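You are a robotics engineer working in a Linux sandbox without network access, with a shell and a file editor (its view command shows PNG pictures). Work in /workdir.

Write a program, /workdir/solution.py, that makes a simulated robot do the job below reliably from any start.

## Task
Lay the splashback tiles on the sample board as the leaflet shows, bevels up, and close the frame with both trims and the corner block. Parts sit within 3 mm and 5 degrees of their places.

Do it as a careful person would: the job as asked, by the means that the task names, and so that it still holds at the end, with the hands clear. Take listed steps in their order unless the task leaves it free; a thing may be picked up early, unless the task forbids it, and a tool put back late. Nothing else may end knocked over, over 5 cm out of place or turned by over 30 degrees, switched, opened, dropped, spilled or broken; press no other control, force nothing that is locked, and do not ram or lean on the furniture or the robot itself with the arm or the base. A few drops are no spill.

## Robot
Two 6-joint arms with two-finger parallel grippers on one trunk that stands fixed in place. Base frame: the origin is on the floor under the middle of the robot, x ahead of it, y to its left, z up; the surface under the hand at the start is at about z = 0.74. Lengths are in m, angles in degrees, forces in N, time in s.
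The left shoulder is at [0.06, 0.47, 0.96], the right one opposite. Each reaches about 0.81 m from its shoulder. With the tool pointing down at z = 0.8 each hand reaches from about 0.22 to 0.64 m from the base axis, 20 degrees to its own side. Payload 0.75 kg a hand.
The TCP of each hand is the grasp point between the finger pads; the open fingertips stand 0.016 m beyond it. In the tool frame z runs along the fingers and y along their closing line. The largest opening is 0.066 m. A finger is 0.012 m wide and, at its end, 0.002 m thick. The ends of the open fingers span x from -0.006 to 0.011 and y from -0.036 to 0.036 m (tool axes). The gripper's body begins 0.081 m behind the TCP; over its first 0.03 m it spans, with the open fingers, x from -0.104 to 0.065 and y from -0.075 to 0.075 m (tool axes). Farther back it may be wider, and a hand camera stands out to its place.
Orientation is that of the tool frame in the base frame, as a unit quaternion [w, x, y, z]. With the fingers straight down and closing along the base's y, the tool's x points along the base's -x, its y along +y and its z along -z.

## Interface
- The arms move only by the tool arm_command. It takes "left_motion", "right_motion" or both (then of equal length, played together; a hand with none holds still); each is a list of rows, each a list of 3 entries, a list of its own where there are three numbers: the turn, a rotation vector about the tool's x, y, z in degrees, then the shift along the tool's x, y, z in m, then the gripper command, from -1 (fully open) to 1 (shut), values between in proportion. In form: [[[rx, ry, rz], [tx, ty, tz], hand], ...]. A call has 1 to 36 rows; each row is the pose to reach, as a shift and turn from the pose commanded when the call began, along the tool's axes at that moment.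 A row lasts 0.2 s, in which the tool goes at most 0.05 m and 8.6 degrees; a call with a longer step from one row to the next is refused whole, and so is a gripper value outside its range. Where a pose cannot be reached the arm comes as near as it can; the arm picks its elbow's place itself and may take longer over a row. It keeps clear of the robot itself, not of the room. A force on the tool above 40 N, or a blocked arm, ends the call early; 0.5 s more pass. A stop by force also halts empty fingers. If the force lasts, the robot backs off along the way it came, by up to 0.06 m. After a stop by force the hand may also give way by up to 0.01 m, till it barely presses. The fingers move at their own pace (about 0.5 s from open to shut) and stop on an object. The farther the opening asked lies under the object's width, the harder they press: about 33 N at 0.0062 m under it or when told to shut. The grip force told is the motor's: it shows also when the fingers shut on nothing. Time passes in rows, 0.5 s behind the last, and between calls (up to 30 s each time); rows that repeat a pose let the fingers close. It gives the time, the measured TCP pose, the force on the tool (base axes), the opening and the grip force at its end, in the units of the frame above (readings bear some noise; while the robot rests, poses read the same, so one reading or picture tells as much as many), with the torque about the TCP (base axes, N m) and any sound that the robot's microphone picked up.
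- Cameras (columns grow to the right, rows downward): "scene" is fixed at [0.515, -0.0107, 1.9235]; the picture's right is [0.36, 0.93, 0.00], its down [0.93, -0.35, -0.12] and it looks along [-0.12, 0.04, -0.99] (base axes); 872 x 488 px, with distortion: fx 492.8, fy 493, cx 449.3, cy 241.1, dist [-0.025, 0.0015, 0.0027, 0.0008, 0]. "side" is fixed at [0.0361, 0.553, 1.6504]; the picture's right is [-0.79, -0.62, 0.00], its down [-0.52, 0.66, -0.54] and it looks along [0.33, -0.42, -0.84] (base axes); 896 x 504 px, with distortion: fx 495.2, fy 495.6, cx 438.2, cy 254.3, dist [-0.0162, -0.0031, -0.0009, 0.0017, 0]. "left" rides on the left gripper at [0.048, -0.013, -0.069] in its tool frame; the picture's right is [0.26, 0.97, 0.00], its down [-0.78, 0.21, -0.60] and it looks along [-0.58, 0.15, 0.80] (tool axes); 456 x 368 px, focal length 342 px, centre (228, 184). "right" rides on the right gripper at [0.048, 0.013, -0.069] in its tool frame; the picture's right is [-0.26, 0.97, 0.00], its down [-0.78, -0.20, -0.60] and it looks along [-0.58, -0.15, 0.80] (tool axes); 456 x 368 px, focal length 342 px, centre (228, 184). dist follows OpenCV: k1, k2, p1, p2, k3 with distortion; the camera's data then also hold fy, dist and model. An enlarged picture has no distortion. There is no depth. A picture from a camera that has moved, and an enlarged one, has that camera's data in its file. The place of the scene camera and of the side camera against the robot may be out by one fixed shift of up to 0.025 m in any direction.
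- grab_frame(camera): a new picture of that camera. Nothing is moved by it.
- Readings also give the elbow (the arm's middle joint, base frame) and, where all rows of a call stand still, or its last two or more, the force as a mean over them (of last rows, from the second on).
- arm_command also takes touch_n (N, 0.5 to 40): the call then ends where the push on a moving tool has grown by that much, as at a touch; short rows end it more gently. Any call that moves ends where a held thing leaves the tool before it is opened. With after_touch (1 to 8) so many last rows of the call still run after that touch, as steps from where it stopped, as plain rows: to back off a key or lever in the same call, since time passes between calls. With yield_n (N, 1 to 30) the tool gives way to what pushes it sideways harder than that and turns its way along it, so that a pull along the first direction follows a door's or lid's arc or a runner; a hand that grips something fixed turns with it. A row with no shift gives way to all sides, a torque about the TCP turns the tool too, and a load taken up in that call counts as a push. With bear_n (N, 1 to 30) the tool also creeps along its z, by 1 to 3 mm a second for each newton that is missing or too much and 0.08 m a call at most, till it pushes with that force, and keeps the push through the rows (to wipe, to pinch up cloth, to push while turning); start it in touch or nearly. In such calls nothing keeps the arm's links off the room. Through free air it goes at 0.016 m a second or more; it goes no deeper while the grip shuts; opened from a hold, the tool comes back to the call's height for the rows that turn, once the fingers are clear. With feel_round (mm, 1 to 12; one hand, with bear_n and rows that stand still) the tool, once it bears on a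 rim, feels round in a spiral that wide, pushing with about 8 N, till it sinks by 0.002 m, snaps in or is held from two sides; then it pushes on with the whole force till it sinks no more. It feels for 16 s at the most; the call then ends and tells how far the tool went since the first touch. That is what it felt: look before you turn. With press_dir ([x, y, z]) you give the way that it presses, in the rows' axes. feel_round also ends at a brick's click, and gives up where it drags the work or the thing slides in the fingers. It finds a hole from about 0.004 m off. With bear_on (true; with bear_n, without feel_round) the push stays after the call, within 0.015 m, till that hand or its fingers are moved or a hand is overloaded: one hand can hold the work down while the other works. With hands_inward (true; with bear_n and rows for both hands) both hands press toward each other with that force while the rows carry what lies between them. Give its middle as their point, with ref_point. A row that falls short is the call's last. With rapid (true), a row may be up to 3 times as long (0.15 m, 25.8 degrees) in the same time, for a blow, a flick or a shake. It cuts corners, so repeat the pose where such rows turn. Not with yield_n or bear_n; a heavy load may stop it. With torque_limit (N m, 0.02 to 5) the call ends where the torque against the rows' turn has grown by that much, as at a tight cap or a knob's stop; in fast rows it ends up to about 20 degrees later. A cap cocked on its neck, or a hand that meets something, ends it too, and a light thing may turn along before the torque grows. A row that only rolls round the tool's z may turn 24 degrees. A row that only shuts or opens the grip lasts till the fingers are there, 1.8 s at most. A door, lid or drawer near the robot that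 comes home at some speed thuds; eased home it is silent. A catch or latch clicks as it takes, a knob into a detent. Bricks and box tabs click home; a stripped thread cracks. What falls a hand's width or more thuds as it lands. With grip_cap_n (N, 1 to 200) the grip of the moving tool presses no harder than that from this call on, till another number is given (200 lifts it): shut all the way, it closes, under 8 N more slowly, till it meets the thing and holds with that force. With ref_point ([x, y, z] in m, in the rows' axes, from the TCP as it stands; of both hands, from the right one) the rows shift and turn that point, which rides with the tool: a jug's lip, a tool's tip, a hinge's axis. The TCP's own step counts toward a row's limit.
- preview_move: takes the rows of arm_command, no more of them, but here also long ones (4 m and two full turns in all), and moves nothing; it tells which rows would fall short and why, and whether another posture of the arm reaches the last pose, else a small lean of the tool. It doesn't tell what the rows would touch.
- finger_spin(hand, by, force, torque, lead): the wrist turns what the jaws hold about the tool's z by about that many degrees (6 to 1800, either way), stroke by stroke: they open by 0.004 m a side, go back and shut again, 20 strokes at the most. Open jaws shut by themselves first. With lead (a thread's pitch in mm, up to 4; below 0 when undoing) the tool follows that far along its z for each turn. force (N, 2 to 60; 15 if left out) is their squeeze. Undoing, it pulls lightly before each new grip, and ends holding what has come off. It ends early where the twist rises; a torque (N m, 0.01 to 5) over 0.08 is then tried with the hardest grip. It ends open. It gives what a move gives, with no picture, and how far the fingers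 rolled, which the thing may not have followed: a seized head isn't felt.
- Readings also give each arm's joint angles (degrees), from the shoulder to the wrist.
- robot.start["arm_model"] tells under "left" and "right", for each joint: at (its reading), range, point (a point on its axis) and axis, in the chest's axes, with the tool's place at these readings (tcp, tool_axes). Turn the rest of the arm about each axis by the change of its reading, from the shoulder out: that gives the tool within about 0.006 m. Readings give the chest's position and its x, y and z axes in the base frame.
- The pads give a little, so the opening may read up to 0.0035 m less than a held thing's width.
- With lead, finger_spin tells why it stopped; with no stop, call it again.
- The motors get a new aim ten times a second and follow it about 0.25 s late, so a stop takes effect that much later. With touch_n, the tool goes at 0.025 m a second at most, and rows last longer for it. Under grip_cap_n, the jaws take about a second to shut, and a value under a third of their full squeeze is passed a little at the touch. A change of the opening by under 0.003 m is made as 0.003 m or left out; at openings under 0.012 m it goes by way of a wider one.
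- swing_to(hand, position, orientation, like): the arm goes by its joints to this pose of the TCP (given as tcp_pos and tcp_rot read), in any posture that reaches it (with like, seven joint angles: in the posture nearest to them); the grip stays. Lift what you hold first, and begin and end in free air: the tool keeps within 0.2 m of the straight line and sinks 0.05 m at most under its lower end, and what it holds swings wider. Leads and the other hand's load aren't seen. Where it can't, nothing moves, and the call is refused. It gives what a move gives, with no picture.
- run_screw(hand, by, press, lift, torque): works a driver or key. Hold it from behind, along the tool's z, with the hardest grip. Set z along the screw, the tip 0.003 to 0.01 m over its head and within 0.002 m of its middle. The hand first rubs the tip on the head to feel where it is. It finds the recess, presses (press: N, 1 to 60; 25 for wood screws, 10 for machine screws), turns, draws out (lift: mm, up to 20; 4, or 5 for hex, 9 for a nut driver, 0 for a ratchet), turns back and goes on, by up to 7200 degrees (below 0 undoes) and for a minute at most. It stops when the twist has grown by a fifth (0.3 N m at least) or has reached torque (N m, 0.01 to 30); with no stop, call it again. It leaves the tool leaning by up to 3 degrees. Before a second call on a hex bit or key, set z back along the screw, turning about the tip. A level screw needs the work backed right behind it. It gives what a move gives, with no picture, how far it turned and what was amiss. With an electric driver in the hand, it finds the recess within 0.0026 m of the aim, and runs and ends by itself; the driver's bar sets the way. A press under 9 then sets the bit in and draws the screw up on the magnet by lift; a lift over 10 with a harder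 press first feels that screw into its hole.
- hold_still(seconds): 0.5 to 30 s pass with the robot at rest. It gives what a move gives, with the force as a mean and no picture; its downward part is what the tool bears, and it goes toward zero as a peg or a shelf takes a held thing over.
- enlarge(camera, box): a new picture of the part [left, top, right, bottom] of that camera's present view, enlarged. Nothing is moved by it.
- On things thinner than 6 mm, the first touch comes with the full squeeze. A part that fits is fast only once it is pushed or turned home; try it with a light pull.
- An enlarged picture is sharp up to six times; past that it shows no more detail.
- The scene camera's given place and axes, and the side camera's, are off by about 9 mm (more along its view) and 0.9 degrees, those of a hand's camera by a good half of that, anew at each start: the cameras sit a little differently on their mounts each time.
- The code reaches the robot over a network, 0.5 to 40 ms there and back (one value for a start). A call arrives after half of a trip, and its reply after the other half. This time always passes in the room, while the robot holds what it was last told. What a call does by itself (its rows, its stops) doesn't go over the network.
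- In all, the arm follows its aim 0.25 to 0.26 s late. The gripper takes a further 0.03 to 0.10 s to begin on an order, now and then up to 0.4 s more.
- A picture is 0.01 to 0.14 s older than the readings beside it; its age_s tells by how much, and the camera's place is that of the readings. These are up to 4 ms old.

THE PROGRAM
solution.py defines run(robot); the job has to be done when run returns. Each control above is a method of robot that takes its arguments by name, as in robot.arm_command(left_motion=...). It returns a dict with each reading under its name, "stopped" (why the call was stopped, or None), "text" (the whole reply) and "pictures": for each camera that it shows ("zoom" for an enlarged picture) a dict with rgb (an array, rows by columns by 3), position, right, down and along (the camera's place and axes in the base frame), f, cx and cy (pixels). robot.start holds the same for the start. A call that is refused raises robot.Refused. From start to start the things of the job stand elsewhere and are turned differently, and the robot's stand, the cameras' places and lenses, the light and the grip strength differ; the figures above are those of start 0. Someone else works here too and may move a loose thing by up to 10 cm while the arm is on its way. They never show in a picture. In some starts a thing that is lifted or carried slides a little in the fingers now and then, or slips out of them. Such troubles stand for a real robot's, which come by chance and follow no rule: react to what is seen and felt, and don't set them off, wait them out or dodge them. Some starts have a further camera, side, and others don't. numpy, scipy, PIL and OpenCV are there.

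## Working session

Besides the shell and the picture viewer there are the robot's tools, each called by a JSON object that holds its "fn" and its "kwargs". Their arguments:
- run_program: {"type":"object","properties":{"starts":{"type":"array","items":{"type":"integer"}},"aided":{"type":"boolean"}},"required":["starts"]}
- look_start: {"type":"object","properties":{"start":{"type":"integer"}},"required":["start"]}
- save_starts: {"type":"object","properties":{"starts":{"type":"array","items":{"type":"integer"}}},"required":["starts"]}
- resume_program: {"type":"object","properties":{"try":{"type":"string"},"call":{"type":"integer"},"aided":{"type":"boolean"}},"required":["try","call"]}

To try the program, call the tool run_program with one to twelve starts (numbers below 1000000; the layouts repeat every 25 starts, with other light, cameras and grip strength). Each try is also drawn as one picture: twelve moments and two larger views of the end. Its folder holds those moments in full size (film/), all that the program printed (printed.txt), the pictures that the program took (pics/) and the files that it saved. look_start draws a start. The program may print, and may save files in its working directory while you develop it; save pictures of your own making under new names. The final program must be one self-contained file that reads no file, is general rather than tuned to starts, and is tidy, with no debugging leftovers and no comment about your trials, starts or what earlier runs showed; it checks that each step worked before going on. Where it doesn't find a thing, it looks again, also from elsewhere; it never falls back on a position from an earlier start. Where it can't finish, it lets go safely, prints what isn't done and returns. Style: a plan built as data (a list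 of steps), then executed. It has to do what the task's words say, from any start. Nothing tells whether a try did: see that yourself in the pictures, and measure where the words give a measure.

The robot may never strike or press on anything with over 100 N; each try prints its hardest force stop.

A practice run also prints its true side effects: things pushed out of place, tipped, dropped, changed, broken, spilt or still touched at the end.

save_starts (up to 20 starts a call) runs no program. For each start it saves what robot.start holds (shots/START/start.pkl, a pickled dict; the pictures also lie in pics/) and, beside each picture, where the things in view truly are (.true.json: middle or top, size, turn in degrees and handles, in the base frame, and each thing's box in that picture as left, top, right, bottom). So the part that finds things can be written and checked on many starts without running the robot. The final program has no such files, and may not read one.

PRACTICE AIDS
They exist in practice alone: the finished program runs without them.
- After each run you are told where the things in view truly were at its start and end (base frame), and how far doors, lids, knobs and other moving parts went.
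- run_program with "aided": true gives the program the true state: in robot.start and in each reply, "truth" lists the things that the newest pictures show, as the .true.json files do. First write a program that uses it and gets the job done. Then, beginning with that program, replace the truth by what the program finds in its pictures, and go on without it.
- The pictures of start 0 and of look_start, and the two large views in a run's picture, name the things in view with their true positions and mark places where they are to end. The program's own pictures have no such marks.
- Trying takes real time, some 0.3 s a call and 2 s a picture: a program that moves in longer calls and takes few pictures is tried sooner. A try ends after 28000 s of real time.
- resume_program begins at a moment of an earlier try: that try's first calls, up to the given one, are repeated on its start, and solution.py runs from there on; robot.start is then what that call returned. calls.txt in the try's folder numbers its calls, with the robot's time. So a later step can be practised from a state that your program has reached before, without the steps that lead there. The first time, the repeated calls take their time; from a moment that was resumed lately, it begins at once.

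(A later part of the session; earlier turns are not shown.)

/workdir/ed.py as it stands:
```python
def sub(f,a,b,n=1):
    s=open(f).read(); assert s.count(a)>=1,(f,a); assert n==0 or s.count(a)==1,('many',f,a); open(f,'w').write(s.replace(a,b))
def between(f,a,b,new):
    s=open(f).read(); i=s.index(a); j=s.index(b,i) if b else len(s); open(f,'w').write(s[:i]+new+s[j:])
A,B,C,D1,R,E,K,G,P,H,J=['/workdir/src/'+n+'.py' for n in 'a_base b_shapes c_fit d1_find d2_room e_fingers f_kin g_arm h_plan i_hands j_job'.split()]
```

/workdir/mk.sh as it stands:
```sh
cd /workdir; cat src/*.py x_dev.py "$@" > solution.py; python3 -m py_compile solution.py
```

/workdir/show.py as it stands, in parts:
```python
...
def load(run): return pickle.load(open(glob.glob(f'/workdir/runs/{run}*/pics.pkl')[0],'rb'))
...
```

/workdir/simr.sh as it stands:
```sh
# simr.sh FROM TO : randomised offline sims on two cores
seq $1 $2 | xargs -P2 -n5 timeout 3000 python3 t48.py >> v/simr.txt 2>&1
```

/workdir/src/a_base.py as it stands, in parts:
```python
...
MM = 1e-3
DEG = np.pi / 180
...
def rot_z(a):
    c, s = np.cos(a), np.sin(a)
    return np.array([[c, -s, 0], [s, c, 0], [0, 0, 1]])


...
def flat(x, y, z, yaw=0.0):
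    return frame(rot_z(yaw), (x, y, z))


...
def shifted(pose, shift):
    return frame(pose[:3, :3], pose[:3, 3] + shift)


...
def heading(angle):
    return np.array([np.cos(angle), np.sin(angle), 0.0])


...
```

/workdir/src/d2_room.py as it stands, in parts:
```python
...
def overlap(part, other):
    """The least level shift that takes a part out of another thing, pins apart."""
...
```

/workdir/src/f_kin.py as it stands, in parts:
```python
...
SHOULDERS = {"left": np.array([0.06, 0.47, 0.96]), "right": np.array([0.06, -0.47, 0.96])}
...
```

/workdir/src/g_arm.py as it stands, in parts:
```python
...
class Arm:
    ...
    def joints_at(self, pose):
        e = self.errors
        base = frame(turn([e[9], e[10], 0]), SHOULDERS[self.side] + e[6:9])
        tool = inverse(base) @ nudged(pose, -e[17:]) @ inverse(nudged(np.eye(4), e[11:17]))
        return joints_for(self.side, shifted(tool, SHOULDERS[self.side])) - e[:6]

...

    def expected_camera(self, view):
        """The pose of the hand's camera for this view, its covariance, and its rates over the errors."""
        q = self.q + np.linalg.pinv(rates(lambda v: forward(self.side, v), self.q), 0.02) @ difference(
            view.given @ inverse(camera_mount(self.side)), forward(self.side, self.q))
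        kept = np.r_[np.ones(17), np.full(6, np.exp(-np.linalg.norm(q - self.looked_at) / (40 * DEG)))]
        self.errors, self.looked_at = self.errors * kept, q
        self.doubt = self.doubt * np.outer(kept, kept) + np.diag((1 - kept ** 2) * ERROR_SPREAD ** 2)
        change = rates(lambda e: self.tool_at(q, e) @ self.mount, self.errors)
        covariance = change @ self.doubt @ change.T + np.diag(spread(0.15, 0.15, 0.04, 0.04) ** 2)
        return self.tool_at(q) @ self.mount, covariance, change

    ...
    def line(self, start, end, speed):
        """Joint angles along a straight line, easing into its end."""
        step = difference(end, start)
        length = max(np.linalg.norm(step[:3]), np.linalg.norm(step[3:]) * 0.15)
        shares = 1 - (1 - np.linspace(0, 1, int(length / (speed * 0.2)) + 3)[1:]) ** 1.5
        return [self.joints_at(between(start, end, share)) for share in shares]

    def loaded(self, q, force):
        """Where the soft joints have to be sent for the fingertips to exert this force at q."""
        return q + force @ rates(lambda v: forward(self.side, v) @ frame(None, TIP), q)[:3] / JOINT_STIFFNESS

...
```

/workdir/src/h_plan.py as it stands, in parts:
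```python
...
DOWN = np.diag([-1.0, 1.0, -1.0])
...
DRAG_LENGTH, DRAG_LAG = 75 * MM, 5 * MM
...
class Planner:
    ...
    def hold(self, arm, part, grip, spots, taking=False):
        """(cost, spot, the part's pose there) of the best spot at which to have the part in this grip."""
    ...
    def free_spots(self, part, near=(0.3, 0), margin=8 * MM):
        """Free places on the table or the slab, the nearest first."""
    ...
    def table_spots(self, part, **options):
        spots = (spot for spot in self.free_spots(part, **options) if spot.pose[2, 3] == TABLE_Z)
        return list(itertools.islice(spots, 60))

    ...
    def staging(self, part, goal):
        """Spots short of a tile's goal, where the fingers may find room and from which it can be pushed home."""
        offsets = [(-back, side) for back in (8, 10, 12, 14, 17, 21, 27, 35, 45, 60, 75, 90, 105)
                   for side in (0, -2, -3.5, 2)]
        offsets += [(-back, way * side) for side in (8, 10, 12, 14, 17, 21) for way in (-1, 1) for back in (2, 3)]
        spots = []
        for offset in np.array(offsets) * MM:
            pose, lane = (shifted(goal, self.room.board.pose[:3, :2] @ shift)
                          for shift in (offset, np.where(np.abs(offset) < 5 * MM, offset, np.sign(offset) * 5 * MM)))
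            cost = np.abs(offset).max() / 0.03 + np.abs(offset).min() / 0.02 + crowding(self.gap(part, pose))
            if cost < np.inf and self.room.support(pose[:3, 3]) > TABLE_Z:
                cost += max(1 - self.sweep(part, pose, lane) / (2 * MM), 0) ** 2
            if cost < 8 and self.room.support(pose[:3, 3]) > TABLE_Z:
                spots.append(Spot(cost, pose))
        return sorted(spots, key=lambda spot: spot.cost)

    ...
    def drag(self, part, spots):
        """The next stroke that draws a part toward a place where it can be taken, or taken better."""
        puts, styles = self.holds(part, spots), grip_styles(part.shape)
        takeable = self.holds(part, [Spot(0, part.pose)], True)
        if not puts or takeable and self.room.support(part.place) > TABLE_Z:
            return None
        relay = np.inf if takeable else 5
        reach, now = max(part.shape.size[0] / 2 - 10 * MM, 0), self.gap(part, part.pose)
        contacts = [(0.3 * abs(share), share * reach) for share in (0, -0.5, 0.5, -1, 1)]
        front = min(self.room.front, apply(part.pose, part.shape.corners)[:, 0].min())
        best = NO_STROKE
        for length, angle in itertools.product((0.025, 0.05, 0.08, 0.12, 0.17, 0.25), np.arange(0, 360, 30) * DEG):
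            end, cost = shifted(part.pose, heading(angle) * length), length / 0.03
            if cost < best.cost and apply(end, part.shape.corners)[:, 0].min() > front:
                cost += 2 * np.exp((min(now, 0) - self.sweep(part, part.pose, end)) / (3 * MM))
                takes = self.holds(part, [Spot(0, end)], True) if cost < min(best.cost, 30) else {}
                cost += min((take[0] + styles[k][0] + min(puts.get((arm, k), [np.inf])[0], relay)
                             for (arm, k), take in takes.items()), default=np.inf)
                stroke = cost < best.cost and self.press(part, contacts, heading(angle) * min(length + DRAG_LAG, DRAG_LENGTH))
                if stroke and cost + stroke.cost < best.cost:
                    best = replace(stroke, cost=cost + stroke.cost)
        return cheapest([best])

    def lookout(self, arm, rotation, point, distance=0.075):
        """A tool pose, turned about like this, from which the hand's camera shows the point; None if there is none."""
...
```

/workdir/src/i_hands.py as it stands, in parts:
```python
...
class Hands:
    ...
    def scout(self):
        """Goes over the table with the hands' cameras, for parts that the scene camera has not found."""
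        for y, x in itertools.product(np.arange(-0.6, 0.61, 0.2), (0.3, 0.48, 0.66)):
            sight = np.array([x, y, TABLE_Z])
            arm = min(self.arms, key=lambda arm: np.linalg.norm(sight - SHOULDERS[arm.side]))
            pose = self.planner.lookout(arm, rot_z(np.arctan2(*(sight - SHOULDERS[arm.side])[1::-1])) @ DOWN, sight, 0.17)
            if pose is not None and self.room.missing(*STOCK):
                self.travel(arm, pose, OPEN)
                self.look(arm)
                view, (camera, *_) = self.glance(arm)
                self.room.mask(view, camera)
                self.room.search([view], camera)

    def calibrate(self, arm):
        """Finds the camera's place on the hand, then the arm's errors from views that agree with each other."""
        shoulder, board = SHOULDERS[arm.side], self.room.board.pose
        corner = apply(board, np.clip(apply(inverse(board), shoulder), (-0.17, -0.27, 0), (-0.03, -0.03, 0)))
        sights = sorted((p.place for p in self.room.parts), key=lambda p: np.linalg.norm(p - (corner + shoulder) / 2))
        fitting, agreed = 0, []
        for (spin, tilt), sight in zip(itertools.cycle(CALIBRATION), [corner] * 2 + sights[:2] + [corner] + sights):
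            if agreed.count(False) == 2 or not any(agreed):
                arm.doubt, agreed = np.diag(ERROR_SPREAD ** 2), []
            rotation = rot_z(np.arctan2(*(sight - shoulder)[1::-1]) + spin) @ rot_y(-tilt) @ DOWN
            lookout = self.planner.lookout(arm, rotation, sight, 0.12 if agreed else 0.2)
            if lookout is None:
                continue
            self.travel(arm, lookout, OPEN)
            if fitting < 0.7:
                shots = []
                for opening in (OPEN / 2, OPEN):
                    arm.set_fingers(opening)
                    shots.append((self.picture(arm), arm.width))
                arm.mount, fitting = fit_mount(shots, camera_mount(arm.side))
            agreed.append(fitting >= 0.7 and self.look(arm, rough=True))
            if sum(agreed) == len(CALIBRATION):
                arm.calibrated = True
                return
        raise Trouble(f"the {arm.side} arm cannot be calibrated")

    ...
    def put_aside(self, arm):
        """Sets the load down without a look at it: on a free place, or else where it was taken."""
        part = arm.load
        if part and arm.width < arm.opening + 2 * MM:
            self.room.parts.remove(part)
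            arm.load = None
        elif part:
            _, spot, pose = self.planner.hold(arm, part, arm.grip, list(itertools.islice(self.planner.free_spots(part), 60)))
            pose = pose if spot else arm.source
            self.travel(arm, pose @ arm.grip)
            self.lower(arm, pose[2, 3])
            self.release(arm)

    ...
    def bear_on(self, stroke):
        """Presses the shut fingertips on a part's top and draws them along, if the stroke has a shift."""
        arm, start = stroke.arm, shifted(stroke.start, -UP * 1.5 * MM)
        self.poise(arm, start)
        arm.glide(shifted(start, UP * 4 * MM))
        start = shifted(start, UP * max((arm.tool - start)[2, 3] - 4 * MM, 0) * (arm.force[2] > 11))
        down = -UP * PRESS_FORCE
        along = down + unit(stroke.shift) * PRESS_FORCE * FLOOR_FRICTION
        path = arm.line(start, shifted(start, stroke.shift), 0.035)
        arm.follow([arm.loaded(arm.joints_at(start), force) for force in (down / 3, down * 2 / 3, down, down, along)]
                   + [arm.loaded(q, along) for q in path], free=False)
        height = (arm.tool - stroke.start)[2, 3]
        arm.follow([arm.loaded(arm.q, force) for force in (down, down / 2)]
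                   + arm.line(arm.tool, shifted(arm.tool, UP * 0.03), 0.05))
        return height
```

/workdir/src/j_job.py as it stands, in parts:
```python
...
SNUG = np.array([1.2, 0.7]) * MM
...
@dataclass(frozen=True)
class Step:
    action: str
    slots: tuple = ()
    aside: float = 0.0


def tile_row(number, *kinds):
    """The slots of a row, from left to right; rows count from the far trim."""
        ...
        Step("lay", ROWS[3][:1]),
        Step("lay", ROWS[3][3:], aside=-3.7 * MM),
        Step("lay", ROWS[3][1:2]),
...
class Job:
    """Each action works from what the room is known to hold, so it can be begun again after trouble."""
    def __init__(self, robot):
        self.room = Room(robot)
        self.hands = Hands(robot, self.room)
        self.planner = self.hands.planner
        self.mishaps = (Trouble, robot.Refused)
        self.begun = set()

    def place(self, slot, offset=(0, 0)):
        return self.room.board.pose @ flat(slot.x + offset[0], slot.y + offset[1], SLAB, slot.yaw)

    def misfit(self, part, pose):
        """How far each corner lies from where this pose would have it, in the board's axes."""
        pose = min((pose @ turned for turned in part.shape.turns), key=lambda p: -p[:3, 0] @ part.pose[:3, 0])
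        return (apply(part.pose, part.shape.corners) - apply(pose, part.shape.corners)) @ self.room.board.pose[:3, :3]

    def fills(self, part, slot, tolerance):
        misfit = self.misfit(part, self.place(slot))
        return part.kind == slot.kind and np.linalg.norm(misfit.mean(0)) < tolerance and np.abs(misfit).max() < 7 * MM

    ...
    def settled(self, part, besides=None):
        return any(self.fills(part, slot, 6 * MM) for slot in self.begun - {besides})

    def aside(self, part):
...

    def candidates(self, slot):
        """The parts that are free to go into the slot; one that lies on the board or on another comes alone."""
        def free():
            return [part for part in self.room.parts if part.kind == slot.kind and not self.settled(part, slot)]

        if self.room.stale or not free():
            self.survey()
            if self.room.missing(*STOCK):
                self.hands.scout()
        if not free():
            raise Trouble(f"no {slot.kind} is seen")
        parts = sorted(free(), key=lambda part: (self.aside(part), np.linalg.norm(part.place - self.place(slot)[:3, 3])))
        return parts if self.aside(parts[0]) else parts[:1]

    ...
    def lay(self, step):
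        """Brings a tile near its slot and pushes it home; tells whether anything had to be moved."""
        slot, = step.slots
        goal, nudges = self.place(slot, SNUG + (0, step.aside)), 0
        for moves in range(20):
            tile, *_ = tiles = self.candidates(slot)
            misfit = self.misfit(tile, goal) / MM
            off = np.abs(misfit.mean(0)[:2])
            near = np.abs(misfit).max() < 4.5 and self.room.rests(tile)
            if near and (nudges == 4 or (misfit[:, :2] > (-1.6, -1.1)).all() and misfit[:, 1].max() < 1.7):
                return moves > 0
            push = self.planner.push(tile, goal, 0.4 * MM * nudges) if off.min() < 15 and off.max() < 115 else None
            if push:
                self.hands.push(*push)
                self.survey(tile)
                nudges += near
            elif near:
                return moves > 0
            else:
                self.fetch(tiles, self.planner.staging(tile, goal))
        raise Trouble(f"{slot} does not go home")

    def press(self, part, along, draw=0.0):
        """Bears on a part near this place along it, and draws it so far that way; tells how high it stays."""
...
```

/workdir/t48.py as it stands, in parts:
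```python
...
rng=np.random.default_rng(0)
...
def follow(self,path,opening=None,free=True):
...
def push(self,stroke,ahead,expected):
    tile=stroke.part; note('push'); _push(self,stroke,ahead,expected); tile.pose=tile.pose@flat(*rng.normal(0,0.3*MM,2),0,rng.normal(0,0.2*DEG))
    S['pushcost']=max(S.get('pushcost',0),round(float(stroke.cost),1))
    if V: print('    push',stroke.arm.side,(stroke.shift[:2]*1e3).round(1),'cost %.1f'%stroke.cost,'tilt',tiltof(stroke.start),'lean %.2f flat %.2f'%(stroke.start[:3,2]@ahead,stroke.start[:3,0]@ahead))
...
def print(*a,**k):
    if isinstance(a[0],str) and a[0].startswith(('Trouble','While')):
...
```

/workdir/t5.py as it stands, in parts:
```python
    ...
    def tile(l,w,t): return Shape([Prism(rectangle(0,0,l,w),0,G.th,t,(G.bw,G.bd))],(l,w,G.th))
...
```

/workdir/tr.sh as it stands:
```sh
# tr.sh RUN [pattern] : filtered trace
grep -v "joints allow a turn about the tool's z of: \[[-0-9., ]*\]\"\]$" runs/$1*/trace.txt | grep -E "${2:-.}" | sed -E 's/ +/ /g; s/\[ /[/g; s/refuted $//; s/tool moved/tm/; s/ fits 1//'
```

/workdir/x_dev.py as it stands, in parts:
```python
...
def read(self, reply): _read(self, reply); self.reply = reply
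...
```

```bash
cd /workdir && python3 - <<'E'
from ed import *
sub(P,'''                stroke = cost < best.cost and self.press(part, contacts, heading(angle) * min(length + DRAG_LAG, DRAG_LENGTH))
''','''                shift = heading(angle) * min(length + DRAG_LAG, DRAG_LENGTH)
                stroke = cost < best.cost and self.press(part, contacts, shift)
''')
sub(H,'''            pose = self.planner.lookout(arm, rot_z(np.arctan2(*(sight - SHOULDERS[arm.side])[1::-1])) @ DOWN, sight, 0.17)
''','''            pose = self.planner.lookout(arm, rot_z(arm.bearing(sight)) @ DOWN, sight, 0.17)
''')
sub(H,'''rot_z(np.arctan2(*(sight - shoulder)[1::-1]) + spin)''','''rot_z(arm.bearing(sight) + spin)''')
sub(G,'''    def expected_camera(self, view):''','''    def bearing(self, point):
        x, y, _ = point - SHOULDERS[self.side]
        return np.arctan2(y, x)

    def expected_camera(self, view):''')
sub(H,'''            _, spot, pose = self.planner.hold(arm, part, arm.grip, list(itertools.islice(self.planner.free_spots(part), 60)))
''','''            spots = itertools.islice(self.planner.free_spots(part), 120)
            _, spot, pose = self.planner.hold(arm, part, arm.grip, spots)
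''')
sub(P,'''        return list(itertools.islice(spots, 60))''','''        return list(itertools.islice(spots, 120))''')
sub(J,'''        parts = sorted(free(), key=lambda part: (self.aside(part), np.linalg.norm(part.place - self.place(slot)[:3, 3])))
''','''        goal = self.place(slot)[:3, 3]
        parts = sorted(free(), key=lambda part: (self.aside(part), np.linalg.norm(part.place - goal)))
''')
sub(J,'''        self.mishaps = (Trouble, robot.Refused)
''','''        self.mishaps = (Trouble, robot.Refused, np.linalg.LinAlgError, cv2.error)
''')
E
awk 'length>120{print FILENAME":"FNR": "length}' src/*.py; bash mk.sh; wc -l v/simr.txt; grep -v " OK " v/simr.txt | cut -c1-100
```

```text
124 v/simr.txt
206 FAIL t 90 {calls: 499, head: 33, carry: 19, maxcost: 4.8, push: 24, pushcost: 1.4, relay: 4, mov
231 FAIL t 47 {calls: 323, head: 44, carry: 10, maxcost: 4.9, push: 18, pushcost: 1.5, relay: 2, mov
251 FAIL t 40 {calls: 318, head: 15, carry: 12, maxcost: 4.2, push: 16, pushcost: 0.3, relay: 2, dra
279 FAIL t 39 {calls: 352, head: 12, carry: 14, maxcost: 4.7, push: 16, pushcost: 0.3, relay: 3, mov
```

{"fn": "run_program", "kwargs": {"starts": [119,121,113,115,117,128]}}

```text
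start 119: the program ran to its end; ended at 1309 s after 848 calls; force stops 0; side effects: none; picture: runs/032_start119/film.png
truly, at the start (base frame, m): black tile middle [0.36, 0.338, 0.745], turned 111.0 degrees; black tile middle [0.442, 0.214, 0.745], turned -79.0 degrees; black tile middle [0.335, -0.275, 0.745], turned -97.0 degrees; grey half tile middle [0.634, -0.317, 0.745], turned 106.0 degrees; grey tile middle [0.329, 0.208, 0.745], turned -85.0 degrees; grey tile middle [0.527, 0.363, 0.745], turned -103.0 degrees; grey half tile middle [0.644, -0.421, 0.745], turned -79.0 degrees; black tile middle [0.63, 0.197, 0.745], turned -86.0 degrees; green tile middle [0.429, -0.526, 0.745], turned -15.0 degrees; black tile middle [0.733, 0.372, 0.745], turned -96.0 degrees; grey half tile middle [0.358, -0.398, 0.745], turned -13.0 degrees; grey tile middle [0.472, 0.5, 0.745], turned 158.0 degrees; grey tile middle [0.538, 0.214, 0.745], turned -97.0 degrees; grey half tile middle [0.494, -0.343, 0.745], turned 136.0 degrees; short oak trim middle [0.531, -0.526, 0.747], turned -105.0 degrees; long oak trim middle [0.313, -0.027, 0.747], turned -91.0 degrees
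truly, at the end (base frame, m): black tile middle [0.59, 0.05, 0.757], turned -90.0 degrees; black tile middle [0.59, -0.148, 0.757], turned -90.0 degrees; black tile middle [0.59, -0.049, 0.757], turned 90.0 degrees; grey half tile middle [0.443, -0.175, 0.757], turned 90.0 degrees; grey tile middle [0.329, 0.208, 0.745], turned -85.0 degrees; grey tile middle [0.541, -0.099, 0.757], turned -90.0 degrees; grey half tile middle [0.541, -0.174, 0.757], turned -90.0 degrees; black tile middle [0.491, 0.049, 0.757], turned -90.0 degrees; green tile middle [0.492, -0.05, 0.757], turned 90.0 degrees; black tile middle [0.492, -0.149, 0.757], turned -89.0 degrees; grey half tile middle [0.442, 0.074, 0.757], turned -180.0 degrees; grey tile middle [0.442, -0.001, 0.757], turned 90.0 degrees; grey tile middle [0.541, -0.001, 0.757], turned -90.0 degrees; grey half tile middle [0.541, 0.074, 0.757], turned 91.0 degrees; short oak trim middle [0.531, -0.526, 0.747], turned -105.0 degrees; long oak trim middle [0.502, -0.313, 0.747], turned -150.0 degrees
[1002 s, call 592] Trouble: the right arm was stopped: stopped in row 8 (right hand): the held thing left the tool; the commanded pose is now the measured one.
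[1232 s, call 730] Trouble: no grey tile can be reached.
[1232 s, call 742] Trouble: no grey tile can be reached.
[1232 s, call 754] Trouble: no grey tile can be reached.
[1232 s, call 766] Trouble: no grey tile can be reached.
[1298 s, call 808] Trouble: no grey tile can be reached.
[1305 s, call 824] Trouble: no grey tile can be reached.
[1305 s, call 836] Trouble: no grey tile can be reached.
[1305 s, call 848] Trouble: no grey tile can be reached.
dev abort
cpu 178 s

start 121: the program ran to its end; ended at 1641 s after 961 calls; force stops 0; side effects: none; picture: runs/032_start121/film.png
truly, at the start (base frame, m): black tile middle [0.385, 0.407, 0.745], turned 91.0 degrees; black tile middle [0.479, 0.238, 0.745], turned -94.0 degrees; black tile middle [0.396, -0.294, 0.745], turned 137.0 degrees; grey half tile middle [0.497, -0.231, 0.745], turned -71.0 degrees; grey tile middle [0.383, 0.254, 0.745], turned 87.0 degrees; grey tile middle [0.726, 0.513, 0.745], turned -177.0 degrees; grey half tile middle [0.524, -0.355, 0.745], turned 147.0 degrees; black tile middle [0.724, 0.236, 0.745], turned -111.0 degrees; green tile middle [0.4, -0.465, 0.745], turned 130.0 degrees; black tile middle [0.597, 0.45, 0.745], turned -119.0 degrees; grey half tile middle [0.555, -0.441, 0.745], turned 25.0 degrees; grey tile middle [0.477, 0.431, 0.745], turned -47.0 degrees; grey tile middle [0.607, 0.28, 0.745], turned -87.0 degrees; grey half tile middle [0.612, -0.255, 0.745], turned 136.0 degrees; short oak trim middle [0.772, -0.357, 0.747], turned 9.0 degrees; long oak trim middle [0.378, -0.02, 0.747], turned -89.0 degrees
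truly, at the end (base frame, m): black tile middle [0.542, 0.1, 0.757], turned 90.0 degrees; black tile middle [0.64, -0.099, 0.757], turned -90.0 degrees; black tile middle [0.64, 0.001, 0.757], turned -90.0 degrees; grey half tile middle [0.491, 0.125, 0.757], turned 0.0 degrees; grey tile middle [0.591, -0.049, 0.757], turned -90.0 degrees; grey tile middle [0.492, -0.049, 0.757], turned 90.0 degrees; grey half tile middle [0.492, -0.123, 0.757], turned 90.0 degrees; black tile middle [0.542, -0.097, 0.757], turned 90.0 degrees; green tile middle [0.542, 0.001, 0.757], turned 90.0 degrees; black tile middle [0.64, 0.1, 0.757], turned 90.0 degrees; grey half tile middle [0.591, -0.123, 0.757], turned 90.0 degrees; grey tile middle [0.492, 0.05, 0.757], turned -90.0 degrees; grey tile middle [0.591, 0.05, 0.757], turned -90.0 degrees; grey half tile middle [0.591, 0.125, 0.757], turned -180.0 degrees; short oak trim middle [0.565, -0.156, 0.759], turned 0.0 degrees; long oak trim middle [0.457, 0.0, 0.759], turned -90.0 degrees
[1640 s, call 961] All tiles are laid and the frame is closed.
cpu 171 s

start 113: the program ran to its end; ended at 1404 s after 931 calls; force stops 1, the hardest at 40 N; side effects: none; picture: runs/032_start113/film.png
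truly, at the start (base frame, m): black tile middle [0.294, 0.477, 0.745], turned 172.0 degrees; black tile middle [0.427, 0.36, 0.745], turned 39.0 degrees; black tile middle [0.311, -0.163, 0.745], turned -159.0 degrees; grey half tile middle [0.382, -0.4, 0.745], turned -90.0 degrees; grey tile middle [0.299, 0.34, 0.745], turned -88.0 degrees; grey tile middle [0.458, 0.508, 0.745], turned -90.0 degrees; grey half tile middle [0.516, -0.143, 0.745], turned -80.0 degrees; black tile middle [0.544, 0.394, 0.745], turned -113.0 degrees; green tile middle [0.347, -0.277, 0.745], turned -102.0 degrees; black tile middle [0.657, 0.425, 0.745], turned 128.0 degrees; grey half tile middle [0.416, -0.14, 0.745], turned -9.0 degrees; grey tile middle [0.391, 0.519, 0.745], turned -90.0 degrees; grey tile middle [0.552, 0.577, 0.745], turned -68.0 degrees; grey half tile middle [0.636, -0.175, 0.745], turned -86.0 degrees; short oak trim middle [0.617, -0.333, 0.747], turned -32.0 degrees; long oak trim middle [0.299, 0.044, 0.747], turned 106.0 degrees
truly, at the end (base frame, m): black tile middle [0.441, 0.002, 0.757], turned -90.0 degrees; black tile middle [0.441, 0.2, 0.757], turned -90.0 degrees; black tile middle [0.54, 0.002, 0.757], turned 90.0 degrees; grey half tile middle [0.391, 0.224, 0.757], turned -90.0 degrees; grey tile middle [0.392, 0.051, 0.757], turned -90.0 degrees; grey tile middle [0.491, 0.052, 0.757], turned -90.0 degrees; grey half tile middle [0.491, -0.024, 0.757], turned -90.0 degrees; black tile middle [0.54, 0.2, 0.757], turned -90.0 degrees; green tile middle [0.441, 0.101, 0.757], turned 90.0 degrees; black tile middle [0.54, 0.101, 0.757], turned 90.0 degrees; grey half tile middle [0.49, 0.224, 0.757], turned 0.0 degrees; grey tile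 middle [0.392, 0.15, 0.757], turned 90.0 degrees; grey tile middle [0.491, 0.151, 0.757], turned -90.0 degrees; grey half tile middle [0.392, -0.023, 0.757], turned -90.0 degrees; short oak trim middle [0.465, -0.057, 0.759], turned 0.0 degrees; long oak trim middle [0.358, 0.1, 0.759], turned 90.0 degrees
[287 s, call 166] Trouble: the right arm was stopped: stopped in row 6 (right hand): the held thing left the tool; the commanded pose is now the measured one.
[336 s, call 201] Trouble: the left arm was stopped: stopped in row 5 (left hand): the held thing left the tool; the commanded pose is now the measured one.
[538 s, call 330] Trouble: the left arm was stopped: stopped in row 12 (left hand): the held thing left the tool; the commanded pose is now the measured one.
[763 s, call 482] Trouble: the right arm was stopped: stopped in row 6 (right hand): the held thing left the tool; the commanded pose is now the measured one.
[1310 s, call 850] Trouble: the left arm was stopped: stopped in row 3 (left hand): the force on the tool passed its limit at 40 N (the readings are from after the stop); the commanded pose is now the measured one.
[1404 s, call 931] All tiles are laid and the frame is closed.
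cpu 138 s

start 115: the program ran to its end; ended at 1614 s after 968 calls; force stops 0; side effects: none; picture: runs/032_start115/film.png
truly, at the start (base frame, m): black tile middle [0.535, 0.461, 0.745], turned -169.0 degrees; black tile middle [0.349, 0.391, 0.745], turned 45.0 degrees; black tile middle [0.486, -0.521, 0.745], turned -112.0 degrees; grey half tile middle [0.359, -0.456, 0.745], turned 177.0 degrees; grey tile middle [0.358, 0.176, 0.745], turned -22.0 degrees; grey tile middle [0.566, 0.341, 0.745], turned -146.0 degrees; grey half tile middle [0.526, -0.293, 0.745], turned 40.0 degrees; black tile middle [0.608, 0.19, 0.745], turned 166.0 degrees; green tile middle [0.361, -0.304, 0.745], turned -88.0 degrees; black tile middle [0.687, 0.31, 0.745], turned -94.0 degrees; grey half tile middle [0.66, -0.371, 0.745], turned -91.0 degrees; grey tile middle [0.461, 0.303, 0.745], turned -81.0 degrees; grey tile middle [0.479, 0.177, 0.745], turned -53.0 degrees; grey half tile middle [0.463, -0.408, 0.745], turned -128.0 degrees; short oak trim middle [0.591, -0.39, 0.747], turned -92.0 degrees; long oak trim middle [0.316, -0.056, 0.747], turned -87.0 degrees
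truly, at the end (base frame, m): black tile middle [0.492, 0.049, 0.757], turned 90.0 degrees; black tile middle [0.59, 0.049, 0.757], turned 90.0 degrees; black tile middle [0.59, -0.05, 0.757], turned -90.0 degrees; grey half tile middle [0.441, 0.074, 0.757], turned -1.0 degrees; grey tile middle [0.442, -0.1, 0.757], turned 90.0 degrees; grey tile middle [0.541, -0.099, 0.757], turned 90.0 degrees; grey half tile middle [0.541, 0.074, 0.757], turned 180.0 degrees; black tile middle [0.59, -0.148, 0.757], turned 90.0 degrees; green tile middle [0.492, -0.049, 0.757], turned -90.0 degrees; black tile middle [0.491, -0.149, 0.757], turned -90.0 degrees; grey half tile middle [0.442, -0.173, 0.757], turned -90.0 degrees; grey tile middle [0.541, 0.0, 0.757], turned 90.0 degrees; grey tile middle [0.443, 0.0, 0.757], turned -90.0 degrees; grey half tile middle [0.541, -0.173, 0.757], turned -90.0 degrees; short oak trim middle [0.515, -0.207, 0.759], turned 180.0 degrees; long oak trim middle [0.407, -0.05, 0.759], turned -90.0 degrees
[1614 s, call 968] All tiles are laid and the frame is closed.
cpu 212 s

start 117: the program ran to its end; ended at 1272 s after 778 calls; force stops 0; side effects: none; picture: runs/032_start117/film.png
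truly, at the start (base frame, m): black tile middle [0.296, 0.334, 0.745], turned -78.0 degrees; black tile middle [0.39, 0.215, 0.745], turned -89.0 degrees; black tile middle [0.307, -0.291, 0.745], turned -87.0 degrees; grey half tile middle [0.463, -0.298, 0.745], turned -56.0 degrees; grey tile middle [0.289, 0.216, 0.745], turned -21.0 degrees; grey tile middle [0.477, 0.473, 0.745], turned -114.0 degrees; grey half tile middle [0.397, -0.416, 0.745], turned -124.0 degrees; black tile middle [0.651, 0.222, 0.745], turned -173.0 degrees; green tile middle [0.486, -0.584, 0.745], turned -17.0 degrees; black tile middle [0.627, 0.353, 0.745], turned 34.0 degrees; grey half tile middle [0.303, -0.433, 0.745], turned 34.0 degrees; grey tile middle [0.494, 0.345, 0.745], turned 64.0 degrees; grey tile middle [0.514, 0.218, 0.745], turned 18.0 degrees; grey half tile middle [0.552, -0.251, 0.745], turned -68.0 degrees; short oak trim middle [0.636, -0.386, 0.747], turned 26.0 degrees; long oak trim middle [0.303, -0.076, 0.747], turned -82.0 degrees
truly, at the end (base frame, m): black tile middle [0.442, 0.049, 0.757], turned -90.0 degrees; black tile middle [0.54, -0.148, 0.757], turned -90.0 degrees; black tile middle [0.54, -0.05, 0.757], turned 90.0 degrees; grey half tile middle [0.491, -0.173, 0.757], turned -90.0 degrees; grey tile middle [0.393, -0.1, 0.757], turned 90.0 degrees; grey tile middle [0.392, 0.0, 0.757], turned 90.0 degrees; grey half tile middle [0.392, 0.074, 0.757], turned 91.0 degrees; black tile middle [0.442, -0.148, 0.757], turned 90.0 degrees; green tile middle [0.442, -0.049, 0.757], turned 90.0 degrees; black tile middle [0.54, 0.049, 0.757], turned -90.0 degrees; grey half tile middle [0.391, -0.174, 0.757], turned 0.0 degrees; grey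 tile middle [0.491, -0.098, 0.757], turned 90.0 degrees; grey tile middle [0.491, 0.001, 0.757], turned -90.0 degrees; grey half tile middle [0.491, 0.074, 0.757], turned -90.0 degrees; short oak trim middle [0.465, -0.207, 0.759], turned 0.0 degrees; long oak trim middle [0.357, -0.05, 0.759], turned -90.0 degrees
[1271 s, call 778] All tiles are laid and the frame is closed.
cpu 228 s

start 128: the program ran to its end; ended at 1595 s after 1000 calls; force stops 0; side effects: none; picture: runs/032_start128/film.png
truly, at the start (base frame, m): black tile middle [0.384, 0.435, 0.745], turned 125.0 degrees; black tile middle [0.73, 0.39, 0.745], turned -86.0 degrees; black tile middle [0.406, -0.299, 0.745], turned -143.0 degrees; grey half tile middle [0.396, -0.506, 0.745], turned -25.0 degrees; grey tile middle [0.396, 0.285, 0.745], turned -84.0 degrees; grey tile middle [0.497, 0.199, 0.745], turned -60.0 degrees; grey half tile middle [0.596, -0.344, 0.745], turned 11.0 degrees; black tile middle [0.68, 0.244, 0.745], turned -38.0 degrees; green tile middle [0.5, -0.547, 0.745], turned 25.0 degrees; black tile middle [0.617, 0.401, 0.745], turned 115.0 degrees; grey half tile middle [0.481, -0.405, 0.745], turned 97.0 degrees; grey tile middle [0.501, 0.339, 0.745], turned -100.0 degrees; grey tile middle [0.497, 0.438, 0.745], turned 2.0 degrees; grey half tile middle [0.58, -0.436, 0.745], turned 50.0 degrees; short oak trim middle [0.719, -0.406, 0.747], turned 50.0 degrees; long oak trim middle [0.387, -0.058, 0.747], turned -85.0 degrees
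truly, at the end (base frame, m): black tile middle [0.542, 0.05, 0.757], turned -90.0 degrees; black tile middle [0.541, -0.148, 0.757], turned -90.0 degrees; black tile middle [0.64, -0.049, 0.757], turned 90.0 degrees; grey half tile middle [0.492, -0.173, 0.757], turned 0.0 degrees; grey tile middle [0.591, 0.001, 0.757], turned 90.0 degrees; grey tile middle [0.492, -0.001, 0.757], turned -90.0 degrees; grey half tile middle [0.591, 0.074, 0.757], turned 0.0 degrees; black tile middle [0.64, -0.147, 0.757], turned 90.0 degrees; green tile middle [0.541, -0.049, 0.757], turned -90.0 degrees; black tile middle [0.64, 0.05, 0.757], turned 90.0 degrees; grey half tile middle [0.492, 0.074, 0.757], turned -91.0 degrees; grey tile middle [0.591, -0.098, 0.757], turned 90.0 degrees; grey tile middle [0.491, -0.1, 0.757], turned 90.0 degrees; grey half tile middle [0.591, -0.173, 0.757], turned 180.0 degrees; short oak trim middle [0.565, -0.207, 0.759], turned 0.0 degrees; long oak trim middle [0.458, -0.05, 0.759], turned -90.0 degrees
[829 s, call 497] Trouble: the black tile is not where it should be.
[1595 s, call 1000] All tiles are laid and the frame is closed.
cpu 155 s
```

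```bash
cd /workdir; bash tr.sh 032_start119 "DO |CARRY|PUSH|survey|PRINT" | awk '$2>=640 && $2<=745' | sed -E 's/pics to #[0-9]+; //; s/laid: .* (9:)/ \1/' | cut -c1-210; echo =====; bash tr.sh 032_start113 | awk '$2>=832 && $2<=862' | cut -c1-230
```

```text
1095.4 653 survey: 17 parts, missing [];  9:1.8,0.5/0.4 10:1.5,0.9/-0.0 13:-2.9,7.3/-0.1
1095.4 653 PUSH right half tile shift [4. -14.3 0. ] tilt 25 cost 0.3 expect slot[1.2 -3. -0. ] max 3.0
1112.4 663 survey: 17 parts, missing [];  9:1.6,0.5/0.3 10:1.5,0.9/0.0 13:-2.4,-1.8/3.5
1112.4 663 PUSH right half tile shift [8.5 0.6 0. ] tilt 15 cost 1.7 expect slot[1.2 -3. 0. ] max 3.0
1128.4 673 survey: 17 parts, missing [];  9:1.7,0.5/0.3 10:1.5,0.9/-0.0 13:2.2,-1.6/0.3
1128.4 673 DO ('lay', ['the grey tile in row 4, place 2'])
1128.4 673 CARRY left grey tile [483.1 511.6 740. ] cost 0.9 tilt 12 off 0 spots 28
1157.3 690 survey: 17 parts, missing [];  9:1.6,0.5/0.3 10:1.4,1.0/-0.2 11:-9.6,-3.4/-0.0 13:2.1,-1.5/0.2
1157.3 690 PUSH left grey tile shift [14.8 4.1 0. ] tilt 25 cost 0.2 expect slot[1.2 0.7 -0. ] max 1.2
1175.6 701 survey: 17 parts, missing [];  9:1.7,0.5/0.3 10:1.5,0.8/-0.1 11:1.4,-3.1/0.2 13:2.2,-1.6/0.3
1175.6 701 PUSH right grey tile shift [-0.4 7.8 0. ] tilt 25 cost 0.2 expect slot[1.2 0.7 0. ] max 1.2
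1194.5 712 survey: 17 parts, missing [];  9:1.7,0.5/0.3 10:1.5,0.9/-0.1 11:1.3,0.1/0.5 13:2.2,-1.6/0.3
1194.5 712 DO ('lay', ['the grey tile in row 4, place 3'])
1194.5 712 CARRY right long trim [324.1 -14.9 740. ] cost 0.0 tilt 0 off 0 spots 120
1232.3 730 survey: 17 parts, missing [];  9:1.6,0.5/0.3 10:1.5,0.9/-0.1 11:1.2,0.0/0.5 13:2.1,-1.6/0.3
1232.3 730 PRINT Trouble: no grey tile can be reached.
1232.3 742 survey: 17 parts, missing [];  9:1.7,0.5/0.2 10:1.6,1.0/-0.1 11:1.3,-0.1/0.5 13:2.1,-1.6/0.2
1232.3 742 PRINT Trouble: no grey tile can be reached.
=====
1282.5 832 follow: slot[0.2 1. 5.3] max 5.9 b(-206.8 -147.9 16.9 | -0.3 -0.2 90.2) F [1.8 2.2 1.4]
1282.5 832 glide: miss [0.1 1. 0.3] rot [0.2 -0.3 0.2] F [1.8 2.2 1.4]
1283.4 833 follow: slot[-0.1 0.1 5. ] max 5.1 b(-207.1 -148.8 16.6 | -0.2 0.0 90.3) F [-3.8 -7.4 -1.3]
1283.4 833 glide: miss [-0.3 -0.9 -0.3] rot [-0.2 0. 0.1] F [-3.8 -7.4 -1.3]
1283.4 834 look#229 True share 0.98 of 140 tm [-0.1 0.1 -0. ] [-0. -0. 0.] long trim [40. 0.] [42. 0.] vs guess [-0.2 -0.3 0.1 0.9 -0. 0.1] b(-207.2 -149.1 16.8 | -0.3 -0.9 90.5) slot[-0.2 -0.2 5.2] max 7.5 
1283.4 834 thread: drop 5.0 True
1284.4 835 set_fingers: asked 23.0 width 23.0 force 0.1
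1291.6 839 survey: pics to #230; 17 parts, missing []; laid: 0:0.9,0.6/0.2 1:1.1,0.8/-0.0 2:1.0,0.9/-0.0 3:0.5,1.1/0.0 4:1.2,1.7/-0.1 5:1.3,1.6/-0.1 6:1.2,0.4/0.6 7:1.2,0.7/0.4 8:1.6,0.8/0.1 9:1.3,0.8/-0.1 10:0.0,0.9/0.4 11:1.9,0.
1291.6 839 BEAR_ON left at [354.4 0.2 780.7] shift [0. -0. 0.] tilt 0
1296.9 841 look#231 True share 0.98 of 316 tm [-0. 0.2 -0. ] [0. 0. -0.] 
1298.4 842 set_fingers: asked 0.0 width 0.0 force 19.6
1298.4 842 settle x0 [1.8 -0.9] -> [1.8 -0.9]
1299.3 843 glide: miss [0.6 0. 0.1] rot [0.1 0. 0.1] F [-0.1 -0.2 2. ]
1303.1 845 bear_on: height 0.4
1303.1 845 BEAR_ON left at [355.3 188.4 780.7] shift [-0. 0. -0.] tilt 0
1306.5 847 look#232 True share 0.98 of 520 tm [0.4 -0.4 -0.4] [0.1 0.2 0.1] 
1308.0 848 set_fingers: asked 0.0 width 0.0 force 19.8
1308.0 848 settle x0 [0.2 -0.5] -> [0.2 -0.5]
1308.9 849 glide: miss [-0.3 0.4 0.5] rot [-0.1 0.2 0.2] F [1.7 -0.3 2.7]
1309.8 850 TEXT ['stopped in row 3 (left hand): the force on the tool passed its limit at 40 N (the readings are from after the stop); the commanded pose is now the measured one']
1309.8 850 !! trouble in follow the left arm was stopped: stopped in row 3 (left hand): the force on the tool passed its limit at 40 N (the readings are from after the stop); the commanded pose is now the measured one
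1309.8 850 !! trouble in bear_on the left arm was stopped: stopped in row 3 (left hand): the force on the tool passed its limit at 40 N (the readings are from after the stop); the commanded pose is now the measured one
1309.8 850 PRINT Trouble: the left arm was stopped: stopped in row 3 (left hand): the force on the tool passed its limit at 40 N (the readings are from after the stop); the commanded pose is now the measured one.
1309.8 850 LET_GO 
1310.9 851 glide: miss [-0.2 0.8 -2.3] rot [0.2 0.2 -0. ] F [-0.4 -0.3 -4.6]
```

```bash
cd /workdir && wc -l v/simr.txt; grep -v " OK " v/simr.txt | cut -c1-170; grep " OK " v/simr.txt | grep troubles | cut -c1-250
```

```text
198 v/simr.txt
206 FAIL t 90 {calls: 499, head: 33, carry: 19, maxcost: 4.8, push: 24, pushcost: 1.4, relay: 4, moved: 3, drag: 3, troubles: [no short trim can be reached., no short tri
231 FAIL t 47 {calls: 323, head: 44, carry: 10, maxcost: 4.9, push: 18, pushcost: 1.5, relay: 2, moved: 1, drag: 1, troubles: [no black tile can be reached., no black til
251 FAIL t 40 {calls: 318, head: 15, carry: 12, maxcost: 4.2, push: 16, pushcost: 0.3, relay: 2, drag: 1, moved: 1, troubles: [no half tile can be reached., no half tile 
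279 FAIL t 39 {calls: 352, head: 12, carry: 14, maxcost: 4.7, push: 16, pushcost: 0.3, relay: 3, moved: 2, slips: 1, troubles: [no grey tile can be reached., no grey tile
```

```bash
cd /workdir && python3 - <<'E'
from ed import *
sub(P,'''for side in (0, -2, -3.5, 2)]''','''for side in (0, -1.5, -2, -2.5, -3, -3.5, 2)]''')
sub(J,'aside=-3.7 * MM','aside=-4.7 * MM')
sub(J,'''        goal, nudges = self.place(slot, SNUG + (0, step.aside)), 0
''','''        goal, nudges = self.place(slot, SNUG + (0, step.aside)), 0
        leeway = (-1.6, -2.0, 1.0) if step.aside else (-1.6, -1.1, 1.7)
''')
sub(J,'''(misfit[:, :2] > (-1.6, -1.1)).all() and misfit[:, 1].max() < 1.7):''','''(misfit[:, :2] > leeway[:2]).all() and misfit[:, 1].max() < leeway[2]):''')
sub(H,'''        path = arm.line(start, shifted(start, stroke.shift), 0.035)
        arm.follow([arm.loaded(arm.joints_at(start), force) for force in (down / 3, down * 2 / 3, down, down, along)]
                   + [arm.loaded(q, along) for q in path], free=False)
''','''        forces = [*np.linspace(0 * down, down, 6), down, along]
        arm.follow(arm.line(arm.tool, start, 0.02) + [arm.loaded(arm.joints_at(start), force) for force in forces]
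                   + [arm.loaded(q, along) for q in arm.line(start, shifted(start, stroke.shift), 0.035)], free=False)
''')
sub('t48.py','''tile.pose=tile.pose@flat(*rng.normal(0,0.3*MM,2),0,rng.normal(0,0.2*DEG))''','''tile.pose=shifted(tile.pose@flat(*rng.normal(0,0.4*MM,2),0,rng.normal(0,0.4*DEG)),ahead*rng.normal(0,0.7*MM))
    for a,b in 6*list(itertools.permutations([t for t in J.room.things if t is J.room.board or np.linalg.norm(t.place-tile.place)<0.12],2)):
        if a is not J.room.board: a.pose=shifted(a.pose,overlap(a,b)/2)''')
E
sed -n '/    def lay/,/does not go home/p' src/j_job.py; sed -n '/    def bear_on/,$p' src/i_hands.py; pgrep -f t48.py | wc -l
```

```text
    def lay(self, step):
        """Brings a tile near its slot and pushes it home; tells whether anything had to be moved."""
        slot, = step.slots
        goal, nudges = self.place(slot, SNUG + (0, step.aside)), 0
        leeway = (-1.6, -2.0, 1.0) if step.aside else (-1.6, -1.1, 1.7)
        for moves in range(20):
            tile, *_ = tiles = self.candidates(slot)
            misfit = self.misfit(tile, goal) / MM
            off = np.abs(misfit.mean(0)[:2])
            near = np.abs(misfit).max() < 4.5 and self.room.rests(tile)
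            if near and (nudges == 4 or (misfit[:, :2] > leeway[:2]).all() and misfit[:, 1].max() < leeway[2]):
                return moves > 0
            push = self.planner.push(tile, goal, 0.4 * MM * nudges) if off.min() < 15 and off.max() < 115 else None
            if push:
                self.hands.push(*push)
                self.survey(tile)
                nudges += near
            elif near:
                return moves > 0
            else:
                self.fetch(tiles, self.planner.staging(tile, goal))
        raise Trouble(f"{slot} does not go home")
    def bear_on(self, stroke):
        """Presses the shut fingertips on a part's top and draws them along, if the stroke has a shift."""
        arm, start = stroke.arm, shifted(stroke.start, -UP * 1.5 * MM)
        self.poise(arm, start)
        arm.glide(shifted(start, UP * 4 * MM))
        start = shifted(start, UP * max((arm.tool - start)[2, 3] - 4 * MM, 0) * (arm.force[2] > 11))
        down = -UP * PRESS_FORCE
        along = down + unit(stroke.shift) * PRESS_FORCE * FLOOR_FRICTION
        forces = [*np.linspace(0 * down, down, 6), down, along]
        arm.follow(arm.line(arm.tool, start, 0.02) + [arm.loaded(arm.joints_at(start), force) for force in forces]
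                   + [arm.loaded(q, along) for q in arm.line(start, shifted(start, stroke.shift), 0.035)], free=False)
        height = (arm.tool - stroke.start)[2, 3]
        arm.follow([arm.loaded(arm.q, force) for force in (down, down / 2)]
                   + arm.line(arm.tool, shifted(arm.tool, UP * 0.03), 0.05))
        return height
0
```

```bash
cd /workdir && python3 - <<'E'
from ed import *
sub(J,'''        leeway = (-1.6, -2.0, 1.0) if step.aside else (-1.6, -1.1, 1.7)
''','')
sub(J,'''            if near and (nudges == 4 or (misfit[:, :2] > leeway[:2]).all() and misfit[:, 1].max() < leeway[2]):
''','''            home = misfit[:, 0].min() > -1.6 and step.leeway[0] < misfit[:, 1].min() < misfit[:, 1].max() < step.leeway[1]
            if near and (home or nudges == 4):
''')
sub(J,'''            home = misfit[:, 0].min() > -1.6 and step.leeway[0] < misfit[:, 1].min() < misfit[:, 1].max() < step.leeway[1]
''','''            home = misfit[:, 0].min() > -1.6 and right < misfit[:, 1].min() <= misfit[:, 1].max() < left
''')
sub(J,'''        slot, = step.slots
        goal, nudges =''','''        (slot,), (right, left) = step.slots, step.leeway
        goal, nudges =''')
sub(J,'''class Step:
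    action: str
    slots: tuple = ()
    aside: float = 0.0
''','''class Step:
    """An action of the job. A tile is aimed so far aside, and may end within the leeway (mm) of that aim."""
    action: str
    slots: tuple = ()
    aside: float = 0.0
    leeway: tuple = (-1.1, 1.7)
''')
sub(J,'aside=-4.7 * MM','aside=-4.7 * MM, leeway=(-2.0, 1.0)')
sub(J,'self.fills(part, slot, 6 * MM)','self.fills(part, slot, 6.5 * MM)')
E
rm -f v/simr.txt; (bash simr.sh 400 499 &) ; sleep 560; wc -l v/simr.txt; grep -v " OK " v/simr.txt | cut -c1-250; grep " OK " v/simr.txt | grep troubles | cut -c1-250; head -5 v/simr.txt
```

```text
26 v/simr.txt
405 OK t 27 {calls: 402, head: 9, carry: 17, maxcost: 3.7, push: 19, pushcost: 1.8, relay: 1}
400 OK t 33 {calls: 441, head: 15, carry: 21, maxcost: 3.7, push: 20, pushcost: 1.7, relay: 2, moved: 2, slips: 2}
401 OK t 42 {calls: 439, head: 20, carry: 18, maxcost: 4.6, push: 20, pushcost: 1.5, relay: 2, moved: 1, drag: 2}
406 OK t 55 {calls: 518, head: 30, carry: 19, maxcost: 5.5, push: 25, pushcost: 1.1, relay: 4, drag: 3, moved: 2, slips: 1}
407 OK t 25 {calls: 451, head: 22, carry: 18, maxcost: 4.2, push: 25, pushcost: 1.5, moved: 2, slips: 1}
```

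```bash
cd /workdir && cat > t51.py <<'E'
import glob,re,sys,numpy as np
rows=[]
for f in sorted(glob.glob('runs/0[2-9]*/trace.txt')):
    if f<'runs/'+sys.argv[1]: continue
    t=open(f).read()
    if 'All tiles are laid' not in t: continue
    l=[x for x in t.split('\n') if 'survey:' in x][-1]
    d={int(k):(float(x),float(y),float(a)) for k,x,y,a in re.findall(r' (\d+):(-?[\d.]+),(-?[\d.]+)/(-?[\d.]+)',l)}
    if len(d)<17: continue
    a=np.array([d[k] for k in range(17)]); rows.append(a); h=np.hypot(a[:,0],a[:,1])
    print(f[5:-10],'max %.1f at %d'%(h.max(),h.argmax()),a[h.argmax()],'turn %.1f at %d'%(abs(a[:,2]).max(),abs(a[:,2]).argmax()))
r=np.array(rows); np.set_printoptions(precision=1,suppress=True,linewidth=200)
for n,v in (('mean x',r[...,0].mean(0)),('max x',r[...,0].max(0)),('min x',r[...,0].min(0)),('mean y',r[...,1].mean(0)),('max y',r[...,1].max(0)),('min y',r[...,1].min(0))): print(n,v)
E
python3 t51.py 022; python3 - <<'E'
import json,glob
t=json.load(open(glob.glob('/workdir/shots/0/pics/*scene*.true.json')[0]))
seen=set()
for x in t['things']:
    if x['name'] not in seen: seen.add(x['name']); print({k:v for k,v in x.items() if k!='box'})
print([k for k in t])
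E
```

```text
023_start45 max 2.6 at 12 [ 1.9  1.8 -0.4] turn 1.2 at 14
024_start101 max 2.5 at 11 [2.3 1.  0.2] turn 0.5 at 7
024_start102 max 2.1 at 10 [ 2.1 -0.3  0. ] turn 0.6 at 12
024_start109 max 2.2 at 12 [ 2.2 -0.2 -0.2] turn 2.5 at 13
024_start116 max 2.2 at 4 [1.3 1.8 0.3] turn 0.7 at 12
024_start37 max 2.0 at 4 [ 1.   1.7 -0. ] turn 0.6 at 7
030_start111 max 2.8 at 4 [ 1.5  2.4 -0. ] turn 0.7 at 11
030_start114 max 2.3 at 5 [ 1.3  1.9 -0.2] turn 0.6 at 7
030_start118 max 2.3 at 12 [ 1.5  1.8 -0.5] turn 0.7 at 14
032_start113 max 2.1 at 4 [ 1.2  1.7 -0.1] turn 0.5 at 12
032_start115 max 1.5 at 7 [1.4 0.5 0.1] turn 0.6 at 14
032_start117 max 2.4 at 4 [1.4 2.  0.1] turn 0.7 at 10
032_start121 max 2.1 at 4 [1.6 1.4 0. ] turn 0.4 at 11
032_start128 max 2.3 at 4 [ 1.4  1.8 -0. ] turn 1.2 at 10
mean x [ 1.   1.   0.9  1.1  1.3  1.3  1.1  1.4  1.6  1.3  0.8  1.4  1.4  1.  -0.4  0.  -0.3]
max x [ 1.2  1.1  1.2  1.5  1.6  1.6  1.5  1.8  2.   1.7  2.1  2.3  2.2  1.7  0.   0.5 -0.2]
min x [ 0.6  0.6  0.6  0.5  1.   0.8 -0.   1.   1.2  0.6 -0.2  0.7  0.1  0.2 -0.7 -0.7 -0.5]
mean y [ 0.6  0.5 -0.2  1.1  1.5  1.3  0.3  0.6  0.8  0.3  0.7  0.8  0.4  0.2 -0.2 -0.5 -0.1]
max y [1.1 1.3 0.3 1.6 2.4 1.9 1.4 1.1 1.4 1.4 1.3 1.7 1.8 1.7 0.2 0.2 0.4]
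min y [-0.  -0.5 -1.   0.2  0.4  0.2 -0.4  0.2 -0.  -1.2 -0.3  0.1 -0.8 -1.2 -0.7 -1.5 -0.7]
{'name': 'black tile', 'centre': [0.401, 0.487, 0.745], 'size': [0.098, 0.049, 0.01], 'yaw': 167.0, 'tilt': 0, 'foot_top_z': [0.74, 0.75]}
{'name': 'grey half tile', 'centre': [0.411, -0.275, 0.745], 'size': [0.049, 0.049, 0.01], 'yaw': -2.0, 'tilt': 0, 'foot_top_z': [0.74, 0.75]}
{'name': 'grey tile', 'centre': [0.325, 0.184, 0.745], 'size': [0.098, 0.049, 0.01], 'yaw': -112.0, 'tilt': 0, 'foot_top_z': [0.74, 0.75]}
{'name': 'green tile', 'centre': [0.415, -0.502, 0.745], 'size': [0.098, 0.049, 0.01], 'yaw': -83.0, 'tilt': 0, 'foot_top_z': [0.74, 0.75]}
{'name': 'short oak trim', 'centre': [0.61, -0.38, 0.747], 'size': [0.198, 0.016, 0.014], 'yaw': -90.0, 'tilt': 0, 'foot_top_z': [0.74, 0.754]}
{'name': 'long oak trim', 'centre': [0.308, -0.065, 0.747], 'size': [0.297, 0.016, 0.014], 'yaw': -89.0, 'tilt': 0, 'foot_top_z': [0.74, 0.754]}
['time_s', 'things']
```

```bash
cd /workdir && bash mk.sh
wc -l v/simr.txt; grep -v " OK " v/simr.txt | cut -c1-250
```

```text
29 v/simr.txt
```

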